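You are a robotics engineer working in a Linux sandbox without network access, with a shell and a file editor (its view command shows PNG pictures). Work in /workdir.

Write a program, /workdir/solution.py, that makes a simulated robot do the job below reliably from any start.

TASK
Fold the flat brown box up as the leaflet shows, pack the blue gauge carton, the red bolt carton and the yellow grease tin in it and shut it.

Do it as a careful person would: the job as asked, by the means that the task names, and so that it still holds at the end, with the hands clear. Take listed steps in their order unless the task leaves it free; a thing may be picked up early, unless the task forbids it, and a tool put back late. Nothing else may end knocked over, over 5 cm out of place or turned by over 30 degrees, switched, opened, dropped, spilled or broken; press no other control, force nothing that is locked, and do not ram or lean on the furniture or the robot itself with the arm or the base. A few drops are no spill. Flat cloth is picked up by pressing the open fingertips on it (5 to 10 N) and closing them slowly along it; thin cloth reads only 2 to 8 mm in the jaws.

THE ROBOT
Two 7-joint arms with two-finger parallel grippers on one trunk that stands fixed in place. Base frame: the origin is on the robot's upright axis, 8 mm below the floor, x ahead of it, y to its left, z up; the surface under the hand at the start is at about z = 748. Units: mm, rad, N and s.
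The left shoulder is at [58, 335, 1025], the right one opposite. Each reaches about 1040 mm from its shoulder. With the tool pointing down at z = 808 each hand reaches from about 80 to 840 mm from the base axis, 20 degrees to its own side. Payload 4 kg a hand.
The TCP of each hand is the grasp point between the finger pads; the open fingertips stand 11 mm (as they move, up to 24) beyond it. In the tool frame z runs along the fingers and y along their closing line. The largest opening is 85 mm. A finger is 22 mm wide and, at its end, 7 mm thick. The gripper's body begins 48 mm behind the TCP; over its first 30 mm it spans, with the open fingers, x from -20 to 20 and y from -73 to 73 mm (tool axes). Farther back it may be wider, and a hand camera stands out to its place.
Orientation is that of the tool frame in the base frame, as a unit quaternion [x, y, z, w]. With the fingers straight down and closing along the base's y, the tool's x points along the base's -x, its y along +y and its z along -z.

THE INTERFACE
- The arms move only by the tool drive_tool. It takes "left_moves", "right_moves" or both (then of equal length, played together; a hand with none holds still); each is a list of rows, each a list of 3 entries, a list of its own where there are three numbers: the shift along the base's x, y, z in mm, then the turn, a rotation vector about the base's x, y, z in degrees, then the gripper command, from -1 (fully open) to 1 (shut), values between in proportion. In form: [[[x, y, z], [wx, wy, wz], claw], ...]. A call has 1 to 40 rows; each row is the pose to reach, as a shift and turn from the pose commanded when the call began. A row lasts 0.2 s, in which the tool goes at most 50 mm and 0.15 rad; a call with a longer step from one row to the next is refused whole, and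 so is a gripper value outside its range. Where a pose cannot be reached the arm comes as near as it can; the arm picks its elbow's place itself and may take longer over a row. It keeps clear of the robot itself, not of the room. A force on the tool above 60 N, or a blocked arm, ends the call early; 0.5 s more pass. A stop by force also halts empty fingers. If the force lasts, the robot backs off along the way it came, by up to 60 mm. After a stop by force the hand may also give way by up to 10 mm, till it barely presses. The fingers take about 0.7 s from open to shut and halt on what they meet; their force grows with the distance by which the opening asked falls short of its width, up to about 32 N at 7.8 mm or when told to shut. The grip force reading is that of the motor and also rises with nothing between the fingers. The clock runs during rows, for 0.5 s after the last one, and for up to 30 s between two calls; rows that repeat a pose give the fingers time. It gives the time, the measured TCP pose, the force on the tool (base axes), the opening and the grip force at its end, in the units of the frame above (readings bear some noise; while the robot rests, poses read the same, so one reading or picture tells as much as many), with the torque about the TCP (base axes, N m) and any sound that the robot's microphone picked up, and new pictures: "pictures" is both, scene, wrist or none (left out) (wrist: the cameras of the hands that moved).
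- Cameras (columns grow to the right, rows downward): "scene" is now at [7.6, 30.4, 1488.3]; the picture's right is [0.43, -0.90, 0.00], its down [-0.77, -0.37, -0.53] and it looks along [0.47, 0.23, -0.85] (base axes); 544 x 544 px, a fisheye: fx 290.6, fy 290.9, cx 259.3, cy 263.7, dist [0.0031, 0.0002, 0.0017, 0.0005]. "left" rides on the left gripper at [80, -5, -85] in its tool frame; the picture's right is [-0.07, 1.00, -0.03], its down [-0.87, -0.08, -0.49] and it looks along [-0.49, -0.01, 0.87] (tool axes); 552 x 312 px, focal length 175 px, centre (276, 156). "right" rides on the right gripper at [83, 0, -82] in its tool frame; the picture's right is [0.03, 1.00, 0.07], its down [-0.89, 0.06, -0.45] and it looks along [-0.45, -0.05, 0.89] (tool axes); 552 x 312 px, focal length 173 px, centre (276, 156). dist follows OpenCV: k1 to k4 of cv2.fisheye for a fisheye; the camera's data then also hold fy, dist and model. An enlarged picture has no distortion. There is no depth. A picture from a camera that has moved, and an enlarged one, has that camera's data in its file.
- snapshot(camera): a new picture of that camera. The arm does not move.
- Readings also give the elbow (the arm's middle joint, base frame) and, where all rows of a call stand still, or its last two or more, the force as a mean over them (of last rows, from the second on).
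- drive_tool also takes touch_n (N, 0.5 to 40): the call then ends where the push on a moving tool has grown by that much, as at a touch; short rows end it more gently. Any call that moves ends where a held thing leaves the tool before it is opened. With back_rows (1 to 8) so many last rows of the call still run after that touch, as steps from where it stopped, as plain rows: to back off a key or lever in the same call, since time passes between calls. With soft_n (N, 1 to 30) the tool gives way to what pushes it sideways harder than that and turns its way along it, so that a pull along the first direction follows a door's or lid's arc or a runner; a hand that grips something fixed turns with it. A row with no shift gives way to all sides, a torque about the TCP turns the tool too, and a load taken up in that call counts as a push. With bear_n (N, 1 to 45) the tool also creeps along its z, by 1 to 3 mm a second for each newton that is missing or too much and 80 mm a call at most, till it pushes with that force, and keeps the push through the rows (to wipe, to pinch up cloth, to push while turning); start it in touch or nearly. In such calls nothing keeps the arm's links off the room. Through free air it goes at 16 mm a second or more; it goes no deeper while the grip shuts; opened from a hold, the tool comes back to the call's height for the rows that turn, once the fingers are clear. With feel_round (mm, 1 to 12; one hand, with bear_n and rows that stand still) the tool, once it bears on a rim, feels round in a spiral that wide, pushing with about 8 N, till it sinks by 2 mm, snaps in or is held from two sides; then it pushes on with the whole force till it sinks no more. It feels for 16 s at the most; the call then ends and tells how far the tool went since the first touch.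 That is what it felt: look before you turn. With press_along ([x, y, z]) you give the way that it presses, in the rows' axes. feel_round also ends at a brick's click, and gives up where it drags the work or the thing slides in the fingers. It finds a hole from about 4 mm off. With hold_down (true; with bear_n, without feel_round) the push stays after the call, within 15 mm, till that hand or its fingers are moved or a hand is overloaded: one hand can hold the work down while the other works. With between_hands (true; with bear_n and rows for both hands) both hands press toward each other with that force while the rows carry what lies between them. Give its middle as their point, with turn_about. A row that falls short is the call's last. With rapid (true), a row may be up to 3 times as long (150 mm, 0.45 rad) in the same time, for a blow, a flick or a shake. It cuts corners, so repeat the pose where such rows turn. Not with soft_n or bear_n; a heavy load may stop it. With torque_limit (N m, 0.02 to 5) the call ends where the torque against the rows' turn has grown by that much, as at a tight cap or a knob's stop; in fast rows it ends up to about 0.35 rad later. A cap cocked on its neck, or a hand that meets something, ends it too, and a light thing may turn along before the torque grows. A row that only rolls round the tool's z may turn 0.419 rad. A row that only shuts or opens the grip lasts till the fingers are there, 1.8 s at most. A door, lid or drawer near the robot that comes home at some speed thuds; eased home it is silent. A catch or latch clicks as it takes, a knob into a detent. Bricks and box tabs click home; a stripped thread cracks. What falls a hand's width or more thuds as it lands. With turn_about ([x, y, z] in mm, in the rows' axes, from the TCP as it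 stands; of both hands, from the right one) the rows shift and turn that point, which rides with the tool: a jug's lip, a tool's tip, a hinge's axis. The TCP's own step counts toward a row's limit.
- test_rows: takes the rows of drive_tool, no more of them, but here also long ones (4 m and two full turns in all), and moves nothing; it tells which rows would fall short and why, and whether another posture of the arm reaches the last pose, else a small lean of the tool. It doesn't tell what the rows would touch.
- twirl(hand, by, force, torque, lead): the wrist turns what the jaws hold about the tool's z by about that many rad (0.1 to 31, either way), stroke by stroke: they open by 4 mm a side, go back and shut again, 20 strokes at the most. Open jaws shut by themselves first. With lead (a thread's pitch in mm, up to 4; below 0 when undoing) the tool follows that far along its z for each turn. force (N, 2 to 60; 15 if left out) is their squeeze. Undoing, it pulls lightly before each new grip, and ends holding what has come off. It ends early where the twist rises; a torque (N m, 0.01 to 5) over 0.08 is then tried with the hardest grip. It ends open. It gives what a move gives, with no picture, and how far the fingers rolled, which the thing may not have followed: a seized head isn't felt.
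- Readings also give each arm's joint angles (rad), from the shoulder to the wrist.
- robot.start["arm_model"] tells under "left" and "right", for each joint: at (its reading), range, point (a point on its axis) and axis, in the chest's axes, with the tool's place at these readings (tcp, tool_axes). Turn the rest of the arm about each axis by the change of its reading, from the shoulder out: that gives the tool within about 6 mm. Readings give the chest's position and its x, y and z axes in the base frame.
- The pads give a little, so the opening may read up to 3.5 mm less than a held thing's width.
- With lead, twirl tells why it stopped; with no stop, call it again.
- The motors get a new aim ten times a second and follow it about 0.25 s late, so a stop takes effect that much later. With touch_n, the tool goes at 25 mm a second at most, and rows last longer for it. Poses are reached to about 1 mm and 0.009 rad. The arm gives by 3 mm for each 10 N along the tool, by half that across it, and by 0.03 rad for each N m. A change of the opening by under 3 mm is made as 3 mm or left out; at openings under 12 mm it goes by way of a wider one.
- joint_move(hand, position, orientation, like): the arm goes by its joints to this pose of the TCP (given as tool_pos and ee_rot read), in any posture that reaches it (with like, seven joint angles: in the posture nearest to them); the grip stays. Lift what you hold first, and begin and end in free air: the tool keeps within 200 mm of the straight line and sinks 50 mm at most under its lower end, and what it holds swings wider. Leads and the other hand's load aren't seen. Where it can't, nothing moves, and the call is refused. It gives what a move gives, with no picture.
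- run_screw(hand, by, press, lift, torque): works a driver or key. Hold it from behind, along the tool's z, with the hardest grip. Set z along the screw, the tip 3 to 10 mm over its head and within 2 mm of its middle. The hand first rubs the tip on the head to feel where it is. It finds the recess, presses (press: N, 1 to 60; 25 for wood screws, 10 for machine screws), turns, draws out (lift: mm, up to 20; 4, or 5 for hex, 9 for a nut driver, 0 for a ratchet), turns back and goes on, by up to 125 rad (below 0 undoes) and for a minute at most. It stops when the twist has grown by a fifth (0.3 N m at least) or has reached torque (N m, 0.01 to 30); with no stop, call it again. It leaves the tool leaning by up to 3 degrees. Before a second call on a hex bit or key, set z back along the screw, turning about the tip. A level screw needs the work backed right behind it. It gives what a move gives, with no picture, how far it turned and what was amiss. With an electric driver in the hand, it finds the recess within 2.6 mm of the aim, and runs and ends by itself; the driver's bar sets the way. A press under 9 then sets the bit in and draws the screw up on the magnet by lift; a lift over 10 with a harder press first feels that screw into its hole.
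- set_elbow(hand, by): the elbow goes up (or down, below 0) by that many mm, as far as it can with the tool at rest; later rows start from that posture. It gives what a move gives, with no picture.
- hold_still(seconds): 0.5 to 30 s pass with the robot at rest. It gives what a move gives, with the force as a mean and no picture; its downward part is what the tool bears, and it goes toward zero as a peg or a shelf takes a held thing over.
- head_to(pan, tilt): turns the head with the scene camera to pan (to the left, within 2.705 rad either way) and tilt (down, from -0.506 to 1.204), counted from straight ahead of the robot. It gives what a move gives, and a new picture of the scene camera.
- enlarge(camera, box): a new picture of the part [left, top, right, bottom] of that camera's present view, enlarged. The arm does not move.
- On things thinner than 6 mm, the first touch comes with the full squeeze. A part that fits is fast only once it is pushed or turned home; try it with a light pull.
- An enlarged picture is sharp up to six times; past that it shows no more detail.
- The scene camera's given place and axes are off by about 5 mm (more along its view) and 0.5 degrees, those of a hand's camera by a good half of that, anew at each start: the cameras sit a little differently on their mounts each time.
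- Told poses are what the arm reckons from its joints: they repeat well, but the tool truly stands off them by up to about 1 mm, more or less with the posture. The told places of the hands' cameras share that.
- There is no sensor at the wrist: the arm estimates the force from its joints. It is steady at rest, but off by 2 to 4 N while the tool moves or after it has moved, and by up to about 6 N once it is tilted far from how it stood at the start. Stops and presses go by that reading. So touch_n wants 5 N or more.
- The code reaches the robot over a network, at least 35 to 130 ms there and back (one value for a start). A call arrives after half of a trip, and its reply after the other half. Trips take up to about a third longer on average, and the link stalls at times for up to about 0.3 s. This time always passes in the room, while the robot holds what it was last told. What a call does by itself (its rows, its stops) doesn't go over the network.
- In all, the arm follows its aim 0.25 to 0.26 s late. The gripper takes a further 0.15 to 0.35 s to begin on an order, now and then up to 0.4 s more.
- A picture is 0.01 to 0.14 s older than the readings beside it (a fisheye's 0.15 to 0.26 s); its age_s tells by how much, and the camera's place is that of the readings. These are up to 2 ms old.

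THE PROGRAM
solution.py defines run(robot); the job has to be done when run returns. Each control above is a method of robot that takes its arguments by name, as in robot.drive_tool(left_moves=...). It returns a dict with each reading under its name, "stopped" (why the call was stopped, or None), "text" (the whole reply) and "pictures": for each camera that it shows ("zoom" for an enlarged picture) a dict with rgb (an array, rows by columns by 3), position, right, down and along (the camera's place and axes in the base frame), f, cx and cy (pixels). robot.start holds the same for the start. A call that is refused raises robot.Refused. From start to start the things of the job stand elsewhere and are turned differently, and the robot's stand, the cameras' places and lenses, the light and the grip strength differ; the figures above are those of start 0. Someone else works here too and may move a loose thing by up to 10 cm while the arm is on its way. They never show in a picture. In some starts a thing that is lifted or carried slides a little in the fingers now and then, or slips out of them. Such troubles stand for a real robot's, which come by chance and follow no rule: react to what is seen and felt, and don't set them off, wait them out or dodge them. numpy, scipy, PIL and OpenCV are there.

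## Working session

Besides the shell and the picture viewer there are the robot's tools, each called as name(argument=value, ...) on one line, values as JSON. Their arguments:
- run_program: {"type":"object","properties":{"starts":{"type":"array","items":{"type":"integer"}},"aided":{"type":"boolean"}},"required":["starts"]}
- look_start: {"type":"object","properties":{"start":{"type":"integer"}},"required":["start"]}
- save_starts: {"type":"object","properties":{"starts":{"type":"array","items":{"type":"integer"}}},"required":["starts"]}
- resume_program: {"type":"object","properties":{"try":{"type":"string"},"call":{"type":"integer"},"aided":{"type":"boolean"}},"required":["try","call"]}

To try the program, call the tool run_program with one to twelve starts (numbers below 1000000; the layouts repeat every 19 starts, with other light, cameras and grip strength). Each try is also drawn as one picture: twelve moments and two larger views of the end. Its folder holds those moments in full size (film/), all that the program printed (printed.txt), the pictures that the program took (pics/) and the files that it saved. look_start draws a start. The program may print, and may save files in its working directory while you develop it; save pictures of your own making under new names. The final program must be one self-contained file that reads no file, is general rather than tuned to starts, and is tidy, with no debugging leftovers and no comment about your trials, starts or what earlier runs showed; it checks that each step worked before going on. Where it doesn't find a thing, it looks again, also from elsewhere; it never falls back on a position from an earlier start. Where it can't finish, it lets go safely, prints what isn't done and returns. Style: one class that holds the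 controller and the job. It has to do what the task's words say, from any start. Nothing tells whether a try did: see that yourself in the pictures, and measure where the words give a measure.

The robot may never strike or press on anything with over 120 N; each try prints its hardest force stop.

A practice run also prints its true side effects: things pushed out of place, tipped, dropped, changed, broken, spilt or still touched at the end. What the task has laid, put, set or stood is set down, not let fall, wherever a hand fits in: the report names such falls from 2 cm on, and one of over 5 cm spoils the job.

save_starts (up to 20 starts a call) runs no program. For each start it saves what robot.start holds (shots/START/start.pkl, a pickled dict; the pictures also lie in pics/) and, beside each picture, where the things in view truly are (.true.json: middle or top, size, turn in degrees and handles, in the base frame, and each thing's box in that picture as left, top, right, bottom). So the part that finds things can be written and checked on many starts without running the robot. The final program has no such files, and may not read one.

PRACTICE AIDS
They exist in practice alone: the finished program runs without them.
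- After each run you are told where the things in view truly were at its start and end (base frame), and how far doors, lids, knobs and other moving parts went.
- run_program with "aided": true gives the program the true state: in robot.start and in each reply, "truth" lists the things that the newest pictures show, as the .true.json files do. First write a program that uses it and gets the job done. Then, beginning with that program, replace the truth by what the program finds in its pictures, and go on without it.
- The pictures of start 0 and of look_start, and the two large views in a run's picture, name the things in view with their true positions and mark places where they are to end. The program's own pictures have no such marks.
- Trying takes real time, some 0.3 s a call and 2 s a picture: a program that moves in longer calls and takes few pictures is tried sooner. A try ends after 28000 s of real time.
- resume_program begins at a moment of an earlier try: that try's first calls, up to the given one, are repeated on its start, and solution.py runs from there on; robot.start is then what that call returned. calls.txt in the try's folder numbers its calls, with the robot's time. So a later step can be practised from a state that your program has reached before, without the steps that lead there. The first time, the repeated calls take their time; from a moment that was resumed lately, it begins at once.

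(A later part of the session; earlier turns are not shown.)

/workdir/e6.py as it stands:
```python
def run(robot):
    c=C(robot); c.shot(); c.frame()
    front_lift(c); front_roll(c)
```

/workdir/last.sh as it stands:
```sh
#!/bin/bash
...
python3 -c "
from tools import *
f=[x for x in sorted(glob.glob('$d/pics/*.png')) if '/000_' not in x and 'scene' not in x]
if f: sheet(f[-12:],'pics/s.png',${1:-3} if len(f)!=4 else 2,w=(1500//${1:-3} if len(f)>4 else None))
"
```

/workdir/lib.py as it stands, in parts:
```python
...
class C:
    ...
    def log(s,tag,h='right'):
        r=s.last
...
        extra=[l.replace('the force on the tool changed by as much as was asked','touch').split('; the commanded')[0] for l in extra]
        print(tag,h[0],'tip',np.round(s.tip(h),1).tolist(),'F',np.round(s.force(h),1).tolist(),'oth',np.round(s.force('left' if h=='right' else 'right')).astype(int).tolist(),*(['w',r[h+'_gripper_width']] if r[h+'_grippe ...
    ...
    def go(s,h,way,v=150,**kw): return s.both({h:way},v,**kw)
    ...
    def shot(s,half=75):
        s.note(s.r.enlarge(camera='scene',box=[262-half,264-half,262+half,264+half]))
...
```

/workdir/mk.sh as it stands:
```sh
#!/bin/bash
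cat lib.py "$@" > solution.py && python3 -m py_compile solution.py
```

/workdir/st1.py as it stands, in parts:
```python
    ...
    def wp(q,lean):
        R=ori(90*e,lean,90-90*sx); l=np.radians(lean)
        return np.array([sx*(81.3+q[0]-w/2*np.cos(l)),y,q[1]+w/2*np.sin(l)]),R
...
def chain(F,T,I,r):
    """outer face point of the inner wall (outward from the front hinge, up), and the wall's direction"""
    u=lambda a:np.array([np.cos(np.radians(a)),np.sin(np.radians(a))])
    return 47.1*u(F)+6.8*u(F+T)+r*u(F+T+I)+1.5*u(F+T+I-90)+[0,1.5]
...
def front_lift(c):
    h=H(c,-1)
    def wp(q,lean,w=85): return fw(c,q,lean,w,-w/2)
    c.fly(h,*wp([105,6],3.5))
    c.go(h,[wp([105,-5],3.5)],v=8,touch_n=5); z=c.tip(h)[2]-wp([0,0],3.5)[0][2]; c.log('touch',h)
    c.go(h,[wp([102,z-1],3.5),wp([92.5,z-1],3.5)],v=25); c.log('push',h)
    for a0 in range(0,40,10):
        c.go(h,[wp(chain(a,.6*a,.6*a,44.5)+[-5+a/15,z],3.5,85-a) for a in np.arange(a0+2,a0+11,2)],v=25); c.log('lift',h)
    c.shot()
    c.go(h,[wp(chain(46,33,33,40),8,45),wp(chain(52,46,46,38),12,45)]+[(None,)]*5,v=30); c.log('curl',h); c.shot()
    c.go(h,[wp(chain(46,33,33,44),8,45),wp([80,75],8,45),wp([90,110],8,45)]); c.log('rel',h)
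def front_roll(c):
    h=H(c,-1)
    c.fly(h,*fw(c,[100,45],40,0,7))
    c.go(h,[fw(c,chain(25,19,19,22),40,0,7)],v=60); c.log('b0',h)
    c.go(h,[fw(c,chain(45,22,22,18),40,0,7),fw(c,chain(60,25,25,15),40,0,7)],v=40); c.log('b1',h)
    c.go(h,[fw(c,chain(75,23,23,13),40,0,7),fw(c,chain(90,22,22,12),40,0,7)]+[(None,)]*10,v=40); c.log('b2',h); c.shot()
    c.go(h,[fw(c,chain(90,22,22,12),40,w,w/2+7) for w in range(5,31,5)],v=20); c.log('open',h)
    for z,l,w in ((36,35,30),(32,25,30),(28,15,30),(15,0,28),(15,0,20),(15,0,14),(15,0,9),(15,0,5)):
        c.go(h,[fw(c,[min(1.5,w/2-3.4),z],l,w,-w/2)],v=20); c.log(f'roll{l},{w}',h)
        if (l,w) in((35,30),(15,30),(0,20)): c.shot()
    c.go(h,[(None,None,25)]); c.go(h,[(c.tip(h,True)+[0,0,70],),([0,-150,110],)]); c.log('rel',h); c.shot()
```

View /workdir/pics/s.png

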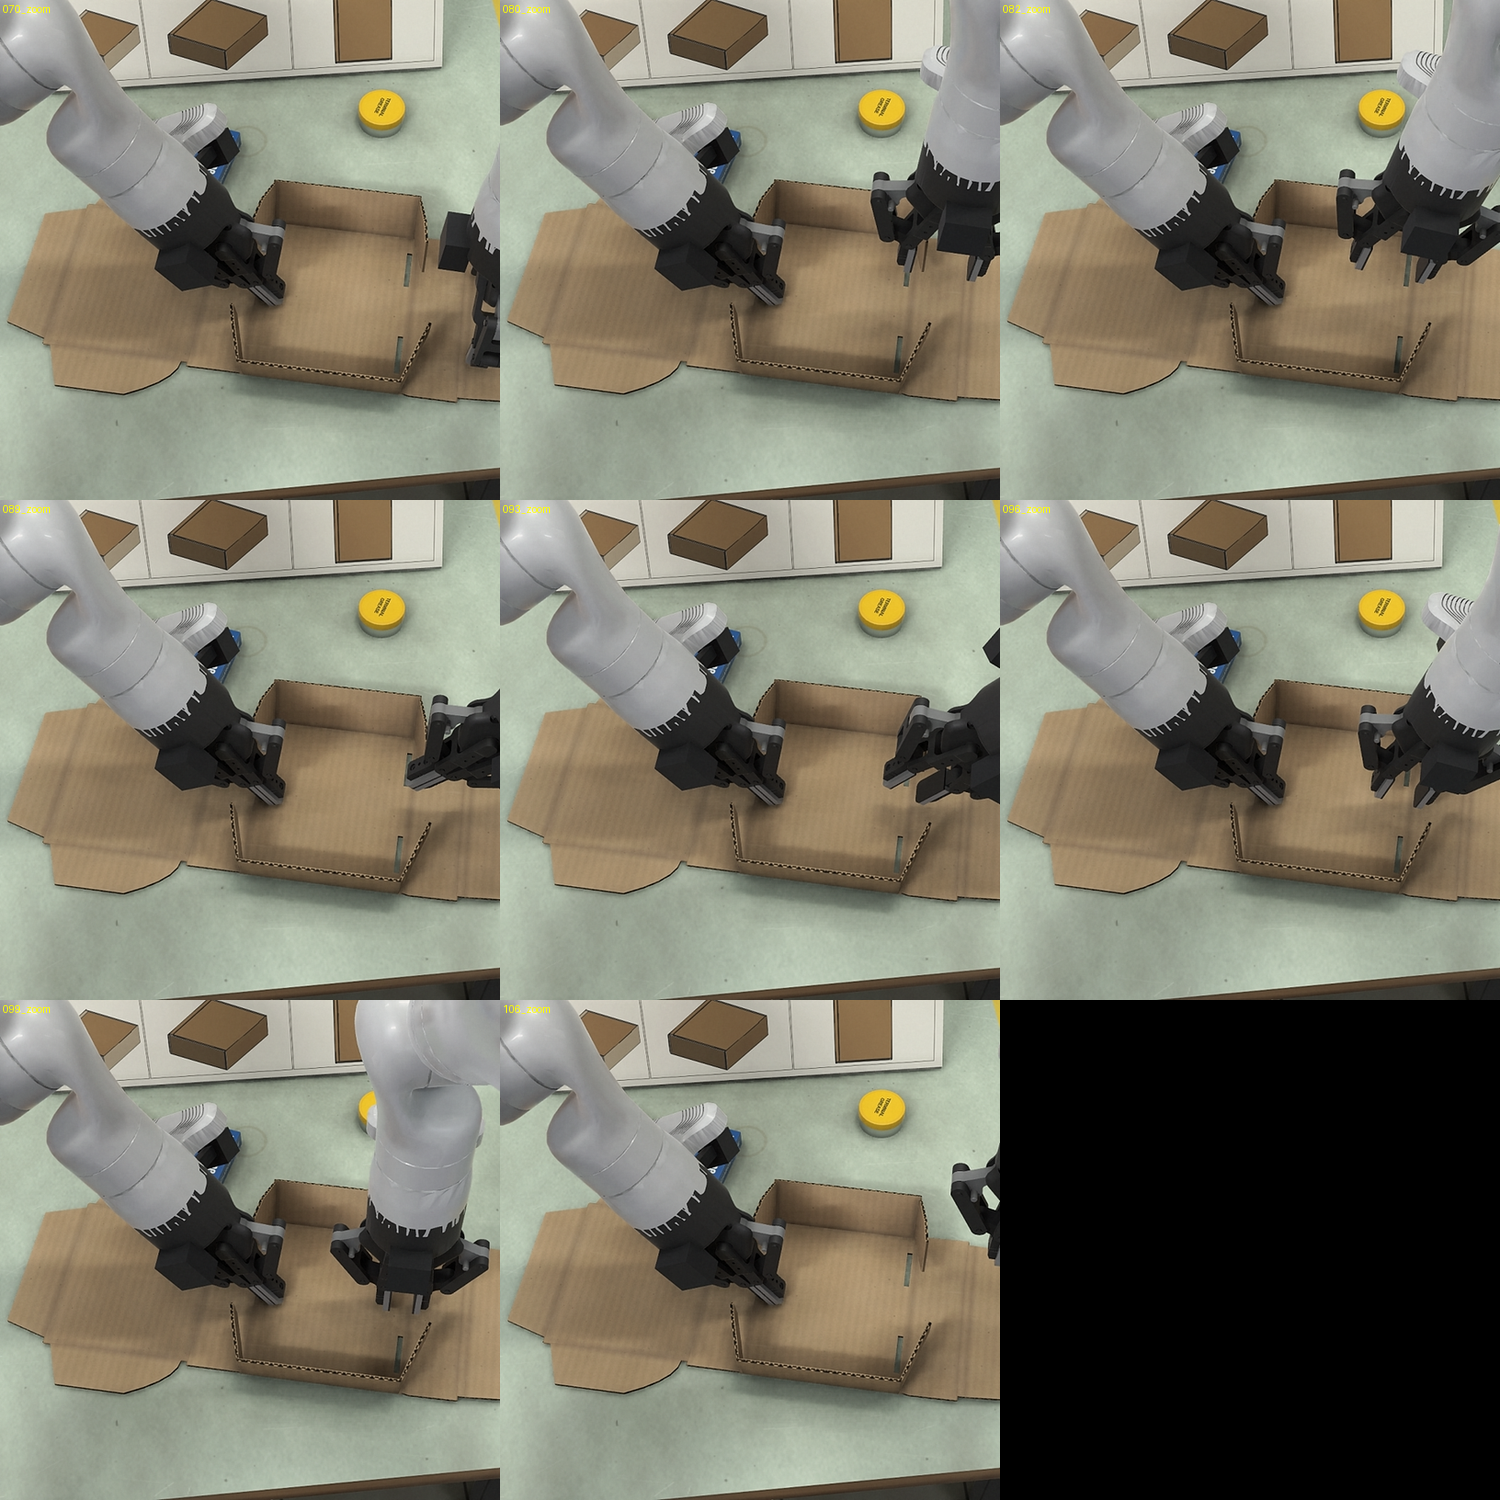

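```bash
cd /workdir && python3 - <<'EOF'
s=open('st1.py').read()
a=s.index("    for a0 in range(0,40,10):"); b=s.index("def front_roll")
s=s[:a]+'''    c.go(h,[wp([52+40.5*np.cos(t),z+40.5*np.sin(t)],3.5) for t in np.radians(np.arange(5,56,5))]+[(None,)]*5,v=25); c.log('lift',h)
    c.go(h,[wp([52+r*np.cos(t),z+r*np.sin(t)],3.5) for t,r in zip(np.radians([45,35,25,20]),(43,47,52,58))],v=50); c.log('rel',h)
    c.go(h,[wp([110,5],15,40),(None,),(None,),wp([100,5],15,40)],v=50)
    def on(F,T,I,lap=11): return wp(chain(F,T,I,44.5)-lap*np.array([.26,.97]),15,40)
    c.go(h,[on(4,10,14),on(10,13,16),on(20,17,19)],v=30); c.log('lift2',h)
    c.go(h,[on(30,22,22),wp(chain(40,28,28,33),15,40)],v=30); c.log('lift2',h)
    c.go(h,[wp(chain(48,34,34,30),15,40),wp(chain(58,42,42,27),15,40)]+[(None,)]*5,v=30); c.log('curl',h); c.shot()
    c.go(h,[wp(chain(46,33,33,40),15,40),wp([80,75],15,40),wp([90,110],15,40)]); c.log('rel',h)
'''+s[b:]
open('st1.py','w').write(s)
s=open('last.sh').read().replace("f[-12:]","f[-${3:-6}:]").replace("1500//","1260//").replace("if len(f)>4 else None","if len(f)>2 else None")
open('last.sh','w').write(s)
EOF
./mk.sh st1.py e6.py
```

```text
(no output)
```

resume_program(try="012_start5", call=47, aided=true)

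```text
start 5: the program ran to its end; ended at 208 s after 32 calls; force stops 0; side effects: kit box is still touched; picture: runs/015_start5/film.png
truly, at the start (base frame, mm): flat brown box middle [443.0, 21.0, 737.0], turned -5.0 degrees; blue gauge carton middle [602.0, 150.0, 745.0], turned 166.0 degrees; flat brown box inside top [443.0, 22.0, 738.0], turned -5.0 degrees; red bolt carton middle [627.0, 244.0, 746.0], turned -40.0 degrees; yellow grease tin middle [667.0, -22.0, 746.0], turned 161.0 degrees; flat brown box lid flap middle [466.0, 290.0, 737.0], turned to 0.0 degrees (shut 90.0, open 0.0); flat brown box right lid wing middle [553.0, 200.0, 737.0], turned to 0.0 degrees (shut 90.0, open 0.0); flat brown box lid middle [459.0, 205.0, 737.0], turned to -0.0 degrees (shut 90.0, open 0.0); flat brown box wall top middle [433.0, -101.0, 737.0], turned to -0.0 degrees (shut 90.0, open 0.0); flat brown box front wall middle [435.0, -74.0, 737.0], turned to -0.0 degrees (shut 90.0, open 0.0); flat brown box inner wall middle [431.0, -128.0, 737.0], turned to 0.0 degrees (shut 90.0, open 0.0); flat brown box right front ear middle [540.0, -85.0, 737.0], turned to -0.0 degrees (shut 90.0, open 0.0); flat brown box right back ear middle [556.0, 106.0, 737.0], turned to 0.0 degrees (shut 90.0, open 0.0); flat brown box left lid wing middle [364.0, 216.0, 737.0], turned to 0.0 degrees (shut 90.0, open 0.0); flat brown box back wall middle [451.0, 116.0, 737.0], turned to -0.0 degrees (shut 90.0, open 0.0); flat brown box left front ear middle [330.0, -68.0, 737.0], turned to -0.0 degrees (shut 90.0, open 0.0)
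truly, at the end (base frame, mm): flat brown box middle [446.0, 17.0, 737.0], turned -6.0 degrees; blue gauge carton middle [605.0, 148.0, 745.0], turned 165.0 degrees; flat brown box inside top [446.0, 18.0, 738.0], turned -6.0 degrees; yellow grease tin middle [667.0, -22.0, 746.0], turned 161.0 degrees; flat brown box inner wall middle [438.0, -65.0, 794.0], turned to 38.0 degrees (shut 90.0, open 0.0); flat brown box back wall middle [455.0, 111.0, 737.0], turned to 0.2 degrees (shut 90.0, open 0.0); flat brown box wall top middle [436.0, -84.0, 776.0], turned to 52.6 degrees (shut 90.0, open 0.0); flat brown box left back ear middle [394.0, 98.0, 764.0], turned to 73.5 degrees (shut 90.0, open 0.0); flat brown box front wall middle [437.0, -70.0, 755.0], turned to 50.0 degrees (shut 90.0, open 0.0); flat brown box right back ear middle [518.0, 83.0, 768.0], turned to 78.6 degrees (shut 90.0, open 0.0); flat brown box left front ear middle [382.0, -51.0, 764.0], turned to 80.1 degrees (shut 90.0, open 0.0); flat brown box right front ear middle [502.0, -62.0, 769.0], turned to 81.0 degrees (shut 90.0, open 0.0); flat brown box left side middle [361.0, 25.0, 760.0], turned to 81.3 degrees (shut 90.0, open 0.0); flat brown box right side middle [536.0, 8.0, 759.0], turned to 69.0 degrees (shut 90.0, open 0.0); flat brown box lid middle [464.0, 201.0, 737.0], turned to -0.2 degrees (shut 90.0, open 0.0); flat brown box left lid wing middle [370.0, 213.0, 737.0], turned to 0.0 degrees (shut 90.0, open 0.0)
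truly, parts that move: flat brown box lid flap turns from 90 (shut) to 0 (open) degrees: 0 at the start, 0 to 0 on the way, 0 at the end; flat brown box right lid wing turns from 90 (shut) to 0 (open) degrees: 0 at the start, 0 to 0 on the way, 0 at the end; flat brown box lid turns from 90 (shut) to 0 (open) degrees: -0 at the start, -0.2 to -0 on the way, -0.2 at the end; flat brown box wall top turns from 90 (shut) to 0 (open) degrees: -0 at the start, -0 to 90.8 on the way, 52.6 at the end; flat brown box front wall turns from 90 (shut) to 0 (open) degrees: -0 at the start, -0 to 91.5 on the way, 50 at the end; flat brown box inner wall turns from 90 (shut) to 0 (open) degrees: 0 at the start, 0 to 78.3 on the way, 38 at the end; flat brown box right front ear turns from 90 (shut) to 0 (open) degrees: -0 at the start, -0 to 130.5 on the way, 81 at the end; flat brown box right back ear turns from 90 (shut) to 0 (open) degrees: 0 at the start, 0 to 78.6 on the way, 78.6 at the end
```

```bash
cd /workdir && ./last.sh
```

```text
runs/015_start5
touch r tip [-0.6,-134.5,2.6] F [-0.1,1.1,0.3] oth [0,0,34] w 85.3 Ls=78 Rs=67 LFe=71 RFe=81 LBe=74 RBe=79 box=[446,20,737],-5,0 stopped in row 5 (right hand): touch
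push r tip [0.3,-127.8,1.9] F [-0.9,-8.5,5.3] oth [0,1,34] w 85.5  
lift r tip [0.7,-111.3,37.5] F [-1.1,-10.4,7.1] oth [0,1,34] w 85.5 T=18 I=31 
rel r tip [-0.0,-135.8,22.5] F [0.7,0.5,0.2] oth [0,2,35] w 85.3 F=1 T=5 I=12 
lift2 r tip [0.2,-127.3,52.8] F [-0.7,-4.1,1.6] oth [0,1,34] w 40.3 F=12 T=17 I=29 
lift2 r tip [0.7,-90.7,76.6] F [0.1,-3.2,2.7] oth [0,1,34] w 40.0 F=31 T=30 I=36 
curl r tip [0.7,-56.2,71.7] F [0.9,-1.2,2.5] oth [0,1,34] w 40.0 Ls=77 LFe=72 F=41 T=60 I=37 
rel r tip [-0.1,-142.7,115.3] F [-0.0,0.2,0.2] oth [0,1,34] w 40.0 LFe=71 F=17 T=28 I=18 
b0 r tip [0.7,-136.1,40.4] F [0.5,-2.0,1.5] oth [0,1,34] F=20 T=31 box=[446,20,737],-6,0 
b1 r tip [0.5,-97.8,59.3] F [0.4,-2.2,2.5] oth [0,1,34] Ls=75 LFe=73 F=46 T=47 I=25 
b2 r tip [0.6,-67.1,62.3] F [1.2,-3.6,6.0] oth [0,1,34] Ls=73 LFe=85 RFe=92 F=72 T=51 I=26 
open r tip [0.7,-78.0,54.8] F [0.7,-3.5,10.9] oth [0,1,34] w 28.4 Ls=74 Rs=68 LFe=80 RFe=87 F=62 T=58 I=29 
roll35,30 r tip [1.2,-63.0,54.5] F [0.6,-2.4,4.2] oth [0,1,34] w 28.1 Ls=75 Rs=70 LFe=97 RFe=105 F=80 T=53 I=28 stopped in row 4 (right hand): the held thing left the tool
roll25,30 r tip [1.3,-54.8,45.8] F [0.2,2.8,15.8] oth [1,1,34] w 31.3 Ls=84 Rs=84 LFe=112 RFe=128 F=91 T=59 I=31 
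roll15,30 r tip [1.3,-52.6,45.8] F [-2.6,-0.2,28.2] oth [1,1,33] w 31.9 Ls=86 Rs=87 RFe=130 F=92 T=63 
roll0,28 r tip [1.8,-43.0,43.7] F [-1.6,-1.1,6.2] oth [1,1,35] w 29.3 Ls=88 Rs=88 LFe=90 RFe=104 F=91 T=69 I=32 stopped in row 5 (right hand): the held thing left the tool
roll0,20 r tip [1.6,-50.6,25.1] F [-0.4,13.3,18.0] oth [1,1,36] w 22.9 Ls=90 Rs=90 LFe=89 RFe=89 F=88 T=89 I=54 
roll0,14 r tip [1.7,-50.9,24.9] F [-0.2,17.9,17.2] oth [1,-1,36] w 22.9 T=90 I=53 
roll0,9 r tip [1.7,-51.5,25.0] F [-0.2,20.8,16.7] oth [1,-1,36] w 22.9 box=[446,19,737],-6,0 
roll0,5 r tip [1.6,-52.4,24.8] F [-0.4,19.3,16.9] oth [2,-3,35] w 22.9 LFe=90 RFe=90 T=91 I=52 box=[446,18,737],-6,0 
rel r tip [0.4,-69.5,59.7] F [-0.2,1.4,0.4] oth [2,-5,36] w 39.1 Ls=82 Rs=70 LFe=80 RFe=81 F=50 T=53 I=38 box=[446,17,737],-6,0 stopped in row 3 (right hand): the held thing left the tool
```

View /workdir/pics/s.png

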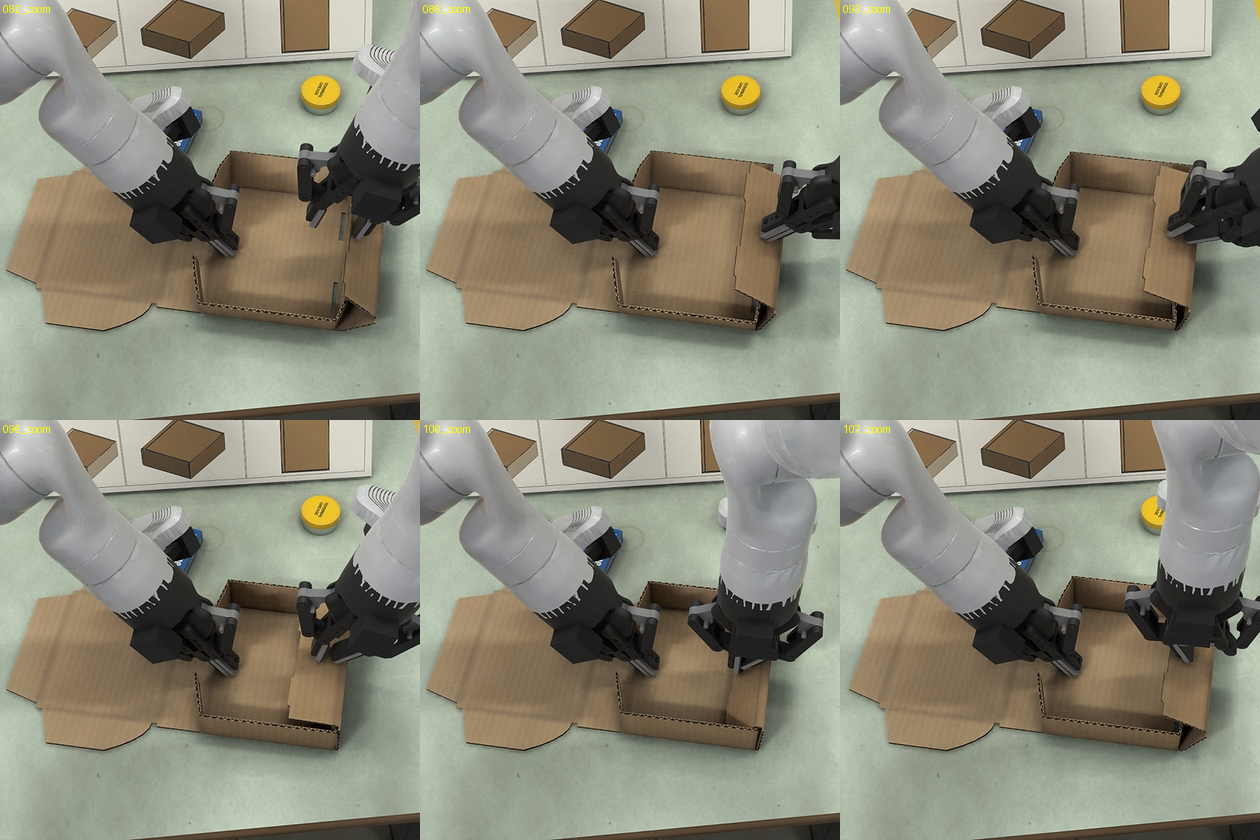

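```bash
cd /workdir && ls && cat lib.py && cat st1.py && cat e5.py e6.py mk.sh last.sh
```

```text
__pycache__
e1.py
e2.py
e3.py
e4.py
e5.py
e6.py
geo.py
kin.py
last.sh
lib.py
mk.sh
pics
runs
shots
solution.py
st1.py
start0
survey.py
tools.py
import numpy as np
from scipy.spatial.transform import Rotation as Rot

def print(*a):
    with open('log.txt','a') as f: f.write(' '.join(map(str,a)).replace(', ',',')+'\n')
def rz(a): return Rot.from_euler('z',a,degrees=True).as_matrix()
def rv(ax,a): return Rot.from_rotvec(np.radians(a)*np.array(ax,float)/np.linalg.norm(ax)).as_matrix()
DOWN=np.diag([1.,-1,-1])
def tip_len(w):
    s=-0.094+w/114.3
    return 11+57.15*(np.sqrt(1-s*s)-0.7593)
def ori(yaw,lean=0,toward=0):
    """yaw about z; the hand's top leans by lean toward the azimuth toward"""
    t=np.radians(toward)
    return rv([-np.sin(t),np.cos(t),0],lean)@rz(yaw)@DOWN
SHORT={'left side':'Ls','right side':'Rs','left front ear':'LFe','right front ear':'RFe','left back ear':'LBe','right back ear':'RBe','front wall':'F','wall top':'T','inner wall':'I','back wall':'B','lid':'Lid','left lid wing':'Lw','right lid wing':'Rw','lid flap':'Fl'}
class C:
    def __init__(s,robot):
        s.r=robot; s.last=robot.start; s.cmd={}; s.w={}; s.T={}
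        for h in('left','right'):
            s.sync(h); w=s.last[h+'_gripper_width']; s.w[h]=85 if w>83 else (0 if w<2 else w)
        s.note(s.last)
    def note(s,r):
        if 'left_tool_pos' in r: s.last=r
        s.now={t['name']:t for t in r.get('truth',[])}
        s.T.update(s.now)
        return r
    def frame(s):
        b=s.T['flat brown box']; s.o=np.array(b['centre']); s.o[2]-=1.5; a=b['yaw']
        s.B=rz(a); s.yaw=a
    def meas(s,h): return np.array(s.last[h+'_tool_pos']),Rot.from_quat(s.last[h+'_ee_rot']).as_matrix()
    def sync(s,h): s.cmd[h]=s.meas(h)
    def tip(s,h,cmd=False):
        p,R=s.cmd[h] if cmd else s.meas(h); return s.B.T@(p+R[:,2]*tip_len(s.w[h])-s.o)
    def rot(s,h): return s.B.T@s.cmd[h][1]
    def force(s,h): return s.B.T@np.array(s.last[h+'_ft_force'])
    def world(s,p,R,w):
        R=s.B@R; return s.o+s.B@np.array(p,float)-R[:,2]*tip_len(w),R
    def angles(s):
        b=s.now.get('flat brown box'); old=s.__dict__.setdefault('old',{})
        new={v:f"{s.now['flat brown box '+k]['now']:.0f}".replace('-0','0') for k,v in SHORT.items() if 'flat brown box '+k in s.now}
        if b: new['box']=f"{b['centre']},{b['yaw']},{b['tilt']}".replace('.0','')
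        out=' '.join(f'{k}={v}' for k,v in new.items() if old.get(k,'0')!=v); old.update(new); return out
    def log(s,tag,h='right'):
        r=s.last
        extra=[l for l in r['text'].split('\n') if not l.startswith(('left_','right_','clock','chest','head','left joints','right joints'))]
        extra=[l.replace('the force on the tool changed by as much as was asked','touch').split('; the commanded')[0] for l in extra]
        print(tag,h[0],'tip',np.round(s.tip(h),1).tolist(),'F',np.round(s.force(h),1).tolist(),'oth',np.round(s.force('left' if h=='right' else 'right')).astype(int).tolist(),*(['w',r[h+'_gripper_width']] if r[h+'_gripper_width']>0.3 else []),s.angles(),' '.join(extra)[:200])
    def rows(s,h,way,v):
        p0=s.tip(h,True); R0=s.rot(h); w0=s.w[h]; out=[]
        for wp in way:
            p=np.array(wp[0],float) if wp[0] is not None else p0
            R=wp[1] if len(wp)>1 and wp[1] is not None else R0
            w=wp[2] if len(wp)>2 and wp[2] is not None else w0
            d=Rot.from_matrix(R@R0.T).as_rotvec(); a=np.linalg.norm(d)
            n=max(1,int(np.ceil(max(np.linalg.norm(p-p0)/min(v*0.2,42),a/0.14)-1e-6)))
            for i in range(1,n+1):
                t=i/n; ww=w0+(w-w0)*t
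                out.append((*s.world(p0+(p-p0)*t,Rot.from_rotvec(d*t).as_matrix()@R0,ww),ww))
            p0,R0,w0=p,R,w
        return out
    def go(s,h,way,v=150,**kw): return s.both({h:way},v,**kw)
    def both(s,ways,v=150,**kw):
        rows={h:s.rows(h,w,v) for h,w in ways.items()}; n=max(map(len,rows.values()))
        for h in rows: rows[h]+=[rows[h][-1]]*(n-len(rows[h]))
        for k in range(0,n,40):
            a={}
            for h in rows:
                p0,R0=s.cmd[h]
                a[h+'_moves']=[[(p-p0).tolist(),Rot.from_matrix(R@R0.T).as_rotvec(degrees=True).tolist(),float(np.clip(1-2*w/85,-1,1))] for p,R,w in rows[h][k:k+40]]
            r=s.note(s.r.drive_tool(**a,**kw))
            for h in rows:
                p,R,w=rows[h][k:k+40][-1]; s.cmd[h]=(p,R); s.w[h]=w
                if r['stopped'] or 'bear_n' in kw or 'soft_n' in kw: s.sync(h)
            if r['stopped']: break
        return r
    def jm(s,h,p,R,like=None):
        P,Rw=s.world(p,R,s.w[h]); kw={'like':list(like)} if like is not None else {}
        r=s.note(s.r.joint_move(hand=h,position=P.tolist(),orientation=Rot.from_matrix(Rw).as_quat().tolist(),**kw)); s.sync(h); return r
    def arm_az(s,h,P): return np.degrees(np.arctan2(P[1]-(335 if h=='left' else -335),P[0]-58))
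    def split(s,h,P,Rw):
        z=-Rw[:,2]; ax=np.cross([0,0,1],z); n=np.linalg.norm(ax); t=ax/max(n,1e-9)*np.arctan2(n,z[2])
        x=Rot.from_rotvec(-t).apply(Rw[:,0]); a0=s.arm_az(h,P)+(-12 if h=='left' else 12)
        return t,a0+(np.degrees(np.arctan2(x[1],x[0]))-a0+180)%360-180
    def best(s,h,az):
        return az if np.cos(np.radians(az+s.yaw-s.arm_az(h,s.o)))>0 else az+180
    def fly(s,h,p,R,w=None,z=110):
        p0=s.tip(h,True); t0,a0=s.split(h,*s.cmd[h]); t1,a1=s.split(h,*s.world(p,R,0))
        A=np.array([p0[0],p0[1],max(z,p0[2])]); Bp=np.array([p[0],p[1],max(z,p[2])]); w=s.w[h] if w is None else w
        n=int(max(abs(a1-a0)/7.5+np.linalg.norm(t1-t0)/0.2,np.linalg.norm(A-Bp)/40))+1
        way=[(A,)]+[(A+(Bp-A)*k,s.B.T@Rot.from_rotvec(t0+(t1-t0)*k).as_matrix()@rz(a0+(a1-a0)*k)@DOWN,w) for k in np.linspace(0,1,n+1)[1:]]+[(p,)]
        return s.go(h,way,200)
    def aim(s):
        d=s.o-np.array([0,0,1488]); r=s.note(s.r.head_to(pan=float(np.arctan2(d[1],d[0])),tilt=float(np.arctan2(-d[2],np.hypot(d[0],d[1]))))); s.cam=r['pictures']['scene']
    def shot(s,half=75):
        s.note(s.r.enlarge(camera='scene',box=[262-half,264-half,262+half,264+half]))
def ang(c,n): return c.now['flat brown box '+n]['now']
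def corner(th,lean,r,L):
    """(outward, up) of the pushing face's lower edge, from the hinge"""
    t=np.radians(th); l=np.radians(lean); u=np.array([np.cos(t),np.sin(t)]); n=np.array([np.sin(t),-np.cos(t)])
    if th+lean>=90: return r*u+1.5*n+[0,1.5]
    return L*u+1.5*n+[0,1.5]-(L-r)*np.array([np.sin(l),np.cos(l)])
def H(c,e): return 'left' if (e>0)==(np.cos(np.radians(c.yaw))>0) else 'right'
def hold(c,e,y,lean,f=35):
    h=H(c,e); R=ori(c.best(h,0),lean,90*e); z=3+7*np.sin(np.radians(lean))
    c.fly(h,[0,e*y,z+5],R,0)
    c.go(h,[(None,)]*8,bear_n=f,hold_down=True,press_along=[0,0,-1]); c.log('hold',h); c.frame()
def park(c,e):
    h=H(c,e); c.fly(h,[0,e*170,120],ori(c.best(h,0)),0); c.sync(h)
def side(c,e,sx,wait=0):
    h=H(c,e); y=30*e; w=85
    def wp(q,lean):
        R=ori(90*e,lean,90-90*sx); l=np.radians(lean)
        return np.array([sx*(81.3+q[0]-w/2*np.cos(l)),y,q[1]+w/2*np.sin(l)]),R
    c.fly(h,*wp([53,6],3.5),w)
    c.go(h,[wp([53,-5],3.5)],v=8,touch_n=5); z=c.tip(h)[2]-wp([0,0],3.5)[0][2]; c.log('touch',h)
    c.go(h,[wp([50,z-1],3.5),wp([40,z-1],3.5)],v=20); c.log('push',h)
    way=[]
    for a in range(4,65,4):
        t=np.radians(a); r=40+max(0,a-48)/4; way.append(wp([r*np.cos(t),z+r*np.sin(t)],3.5+max(0,a-48)/2))
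    c.go(h,way[:6],v=25); c.log('lift',h)
    c.go(h,way[6:],v=25); c.log('lift',h)
    c.go(h,[wp(corner(a,12,max(36,45-(a-60)/3),47),12) for a in range(72,143,7)]+[(None,)]*wait,v=40); c.log('over',h)
    c.go(h,[wp(corner(a,12,38,47),12) for a in (125,110,95,80,65)]+[wp([25,80],5)],v=100); c.log('rel',h); c.frame()
def ear(c,e,sx,n=1,wait=0):
    h=H(c,e); R=ori(c.best(h,0)); way=[]
    for a in range(-20,141,10):
        t=np.radians(a); way.append(([sx*(86-42*np.sin(t)+15*np.cos(t)),e*(68.2+42*np.cos(t)+13*np.sin(t)),24],))
    c.fly(h,way[0][0],R,0,z=80)
    for i in range(n):
        c.go(h,way[8*i:]+[(None,)]*wait,v=60); c.log('ear',h)
        c.go(h,way[:7:-2],v=100)
    c.go(h,[(c.tip(h,True)+[0,0,56],)]); c.log('rel',h); c.frame()
def chain(F,T,I,r):
    """outer face point of the inner wall (outward from the front hinge, up), and the wall's direction"""
    u=lambda a:np.array([np.cos(np.radians(a)),np.sin(np.radians(a))])
    return 47.1*u(F)+6.8*u(F+T)+r*u(F+T+I)+1.5*u(F+T+I-90)+[0,1.5]
def fw(c,q,lean,w,off):
    """pose whose tip-line point, off mm inward of the middle, is at q"""
    l=np.radians(lean)
    return np.array([0,-(71.6+q[0]+off*np.cos(l)),q[1]-off*np.sin(l)]),ori(c.best(H(c,-1),0),lean,-90),w
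def front_lift(c):
    h=H(c,-1)
    def wp(q,lean,w=85): return fw(c,q,lean,w,-w/2)
    c.fly(h,*wp([105,6],3.5))
    c.go(h,[wp([105,-5],3.5)],v=8,touch_n=5); z=c.tip(h)[2]-wp([0,0],3.5)[0][2]; c.log('touch',h)
    c.go(h,[wp([102,z-1],3.5),wp([92.5,z-1],3.5)],v=25); c.log('push',h)
    c.go(h,[wp([52+40.5*np.cos(t),z+40.5*np.sin(t)],3.5) for t in np.radians(np.arange(5,56,5))]+[(None,)]*5,v=25); c.log('lift',h)
    c.go(h,[wp([52+r*np.cos(t),z+r*np.sin(t)],3.5) for t,r in zip(np.radians([45,35,25,20]),(43,47,52,58))],v=50); c.log('rel',h)
    c.go(h,[wp([110,5],15,40),(None,),(None,),wp([100,5],15,40)],v=50)
    def on(F,T,I,lap=11): return wp(chain(F,T,I,44.5)-lap*np.array([.26,.97]),15,40)
    c.go(h,[on(4,10,14),on(10,13,16),on(20,17,19)],v=30); c.log('lift2',h)
    c.go(h,[on(30,22,22),wp(chain(40,28,28,33),15,40)],v=30); c.log('lift2',h)
    c.go(h,[wp(chain(48,34,34,30),15,40),wp(chain(58,42,42,27),15,40)]+[(None,)]*5,v=30); c.log('curl',h); c.shot()
    c.go(h,[wp(chain(46,33,33,40),15,40),wp([80,75],15,40),wp([90,110],15,40)]); c.log('rel',h)
def front_roll(c):
    h=H(c,-1)
    c.fly(h,*fw(c,[100,45],40,0,7))
    c.go(h,[fw(c,chain(25,19,19,22),40,0,7)],v=60); c.log('b0',h)
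    c.go(h,[fw(c,chain(45,22,22,18),40,0,7),fw(c,chain(60,25,25,15),40,0,7)],v=40); c.log('b1',h)
    c.go(h,[fw(c,chain(75,23,23,13),40,0,7),fw(c,chain(90,22,22,12),40,0,7)]+[(None,)]*10,v=40); c.log('b2',h); c.shot()
    c.go(h,[fw(c,chain(90,22,22,12),40,w,w/2+7) for w in range(5,31,5)],v=20); c.log('open',h)
    for z,l,w in ((36,35,30),(32,25,30),(28,15,30),(15,0,28),(15,0,20),(15,0,14),(15,0,9),(15,0,5)):
        c.go(h,[fw(c,[min(1.5,w/2-3.4),z],l,w,-w/2)],v=20); c.log(f'roll{l},{w}',h)
        if (l,w) in((35,30),(15,30),(0,20)): c.shot()
    c.go(h,[(None,None,25)]); c.go(h,[(c.tip(h,True)+[0,0,70],),([0,-150,110],)]); c.log('rel',h); c.shot()
def run(robot):
    c=C(robot); c.frame(); c.aim()
    park(c,1); hold(c,-1,25,40)
    side(c,1,1,0); side(c,1,-1,100)
    ear(c,1,1,1,25); ear(c,1,-1,2)
    park(c,1); park(c,-1); c.shot(); c.frame(); hold(c,1,50,30)
    ear(c,-1,1,1,100); ear(c,-1,-1)
    front_lift(c); c.shot()
def run(robot):
    c=C(robot); c.shot(); c.frame()
    front_lift(c); front_roll(c)
#!/bin/bash
cat lib.py "$@" > solution.py && python3 -m py_compile solution.py
#!/bin/bash
d=$(ls -d runs/* | tail -1); echo $d; cat $d/log.txt | cut -c1-${2:-330}
python3 -c "
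from tools import *
f=[x for x in sorted(glob.glob('$d/pics/*.png')) if '/000_' not in x and 'scene' not in x]
if f: sheet(f[-${3:-6}:],'pics/s.png',${1:-3} if len(f)!=4 else 2,w=(1260//${1:-3} if len(f)>2 else None))
"
```

```bash
cd /workdir && ./last.sh 3 && ls runs runs/015_start5 pics && cat tools.py
```

```text
runs/015_start5
touch r tip [-0.6,-134.5,2.6] F [-0.1,1.1,0.3] oth [0,0,34] w 85.3 Ls=78 Rs=67 LFe=71 RFe=81 LBe=74 RBe=79 box=[446,20,737],-5,0 stopped in row 5 (right hand): touch
push r tip [0.3,-127.8,1.9] F [-0.9,-8.5,5.3] oth [0,1,34] w 85.5  
lift r tip [0.7,-111.3,37.5] F [-1.1,-10.4,7.1] oth [0,1,34] w 85.5 T=18 I=31 
rel r tip [-0.0,-135.8,22.5] F [0.7,0.5,0.2] oth [0,2,35] w 85.3 F=1 T=5 I=12 
lift2 r tip [0.2,-127.3,52.8] F [-0.7,-4.1,1.6] oth [0,1,34] w 40.3 F=12 T=17 I=29 
lift2 r tip [0.7,-90.7,76.6] F [0.1,-3.2,2.7] oth [0,1,34] w 40.0 F=31 T=30 I=36 
curl r tip [0.7,-56.2,71.7] F [0.9,-1.2,2.5] oth [0,1,34] w 40.0 Ls=77 LFe=72 F=41 T=60 I=37 
rel r tip [-0.1,-142.7,115.3] F [-0.0,0.2,0.2] oth [0,1,34] w 40.0 LFe=71 F=17 T=28 I=18 
b0 r tip [0.7,-136.1,40.4] F [0.5,-2.0,1.5] oth [0,1,34] F=20 T=31 box=[446,20,737],-6,0 
b1 r tip [0.5,-97.8,59.3] F [0.4,-2.2,2.5] oth [0,1,34] Ls=75 LFe=73 F=46 T=47 I=25 
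b2 r tip [0.6,-67.1,62.3] F [1.2,-3.6,6.0] oth [0,1,34] Ls=73 LFe=85 RFe=92 F=72 T=51 I=26 
open r tip [0.7,-78.0,54.8] F [0.7,-3.5,10.9] oth [0,1,34] w 28.4 Ls=74 Rs=68 LFe=80 RFe=87 F=62 T=58 I=29 
roll35,30 r tip [1.2,-63.0,54.5] F [0.6,-2.4,4.2] oth [0,1,34] w 28.1 Ls=75 Rs=70 LFe=97 RFe=105 F=80 T=53 I=28 stopped in row 4 (right hand): the held thing left the tool
roll25,30 r tip [1.3,-54.8,45.8] F [0.2,2.8,15.8] oth [1,1,34] w 31.3 Ls=84 Rs=84 LFe=112 RFe=128 F=91 T=59 I=31 
roll15,30 r tip [1.3,-52.6,45.8] F [-2.6,-0.2,28.2] oth [1,1,33] w 31.9 Ls=86 Rs=87 RFe=130 F=92 T=63 
roll0,28 r tip [1.8,-43.0,43.7] F [-1.6,-1.1,6.2] oth [1,1,35] w 29.3 Ls=88 Rs=88 LFe=90 RFe=104 F=91 T=69 I=32 stopped in row 5 (right hand): the held thing left the tool
roll0,20 r tip [1.6,-50.6,25.1] F [-0.4,13.3,18.0] oth [1,1,36] w 22.9 Ls=90 Rs=90 LFe=89 RFe=89 F=88 T=89 I=54 
roll0,14 r tip [1.7,-50.9,24.9] F [-0.2,17.9,17.2] oth [1,-1,36] w 22.9 T=90 I=53 
roll0,9 r tip [1.7,-51.5,25.0] F [-0.2,20.8,16.7] oth [1,-1,36] w 22.9 box=[446,19,737],-6,0 
roll0,5 r tip [1.6,-52.4,24.8] F [-0.4,19.3,16.9] oth [2,-3,35] w 22.9 LFe=90 RFe=90 T=91 I=52 box=[446,18,737],-6,0 
rel r tip [0.4,-69.5,59.7] F [-0.2,1.4,0.4] oth [2,-5,36] w 39.1 Ls=82 Rs=70 LFe=80 RFe=81 F=50 T=53 I=38 box=[446,17,737],-6,0 stopped in row 3 (right hand): the held thing left the tool
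pics:
all.png
leaf.png
ortho.png
s.png
s2.png

runs:
002_start0
003_start0
004_start5
005_start5
006_start5
007_start5
008_start5
009_start5
010_start5
011_start5
012_start5
013_start5
014_start5
015_start5

runs/015_start5:
calls.txt
film
film.png
log.txt
pics
printed.txt
solution.py
import json,numpy as np,cv2,glob,sys
from PIL import Image, ImageDraw
def load(p):
    c=json.load(open(p[:-4]+'.json')); c['rgb']=np.array(Image.open(p).convert('RGB'))
    for k in('position','right','down','along'): c[k]=np.array(c[k])
    return c
def proj(c,P):
    d=P-c['position']; x=d@c['right'];y=d@c['down'];z=d@c['along']
    if c.get('model')=='fisheye':
        r=np.hypot(x,y); th=np.arctan2(r,z); k=c['dist']
        t=th*(1+k[0]*th**2+k[1]*th**4+k[2]*th**6+k[3]*th**8)/np.maximum(r,1e-9)
        return np.stack([c['cx']+c['f']*x*t,c['cy']+c['fy']*y*t],-1)
    return np.stack([c['cx']+c['f']*x/z,c['cy']+c['f']*y/z],-1)
def sheet(files,out,cols=3,w=None,label=True):
    ims=[Image.open(f).convert('RGB') for f in files]
    if w: ims=[m.resize((w,int(m.height*w/m.width)),Image.LANCZOS) for m in ims]
    cw=max(m.width for m in ims)
    rows=[ims[i:i+cols] for i in range(0,len(ims),cols)]
    hs=[max(m.height for m in r) for r in rows]
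    W=Image.new('RGB',(cw*min(cols,len(ims)),sum(hs))); d=ImageDraw.Draw(W)
    for i,m in enumerate(ims):
        p=(i%cols*cw,sum(hs[:i//cols])); W.paste(m,p)
        if label: d.text((p[0]+3,p[1]+3),files[i].split('/')[-1][:-4],fill=(255,255,0))
    W.save(out)
```

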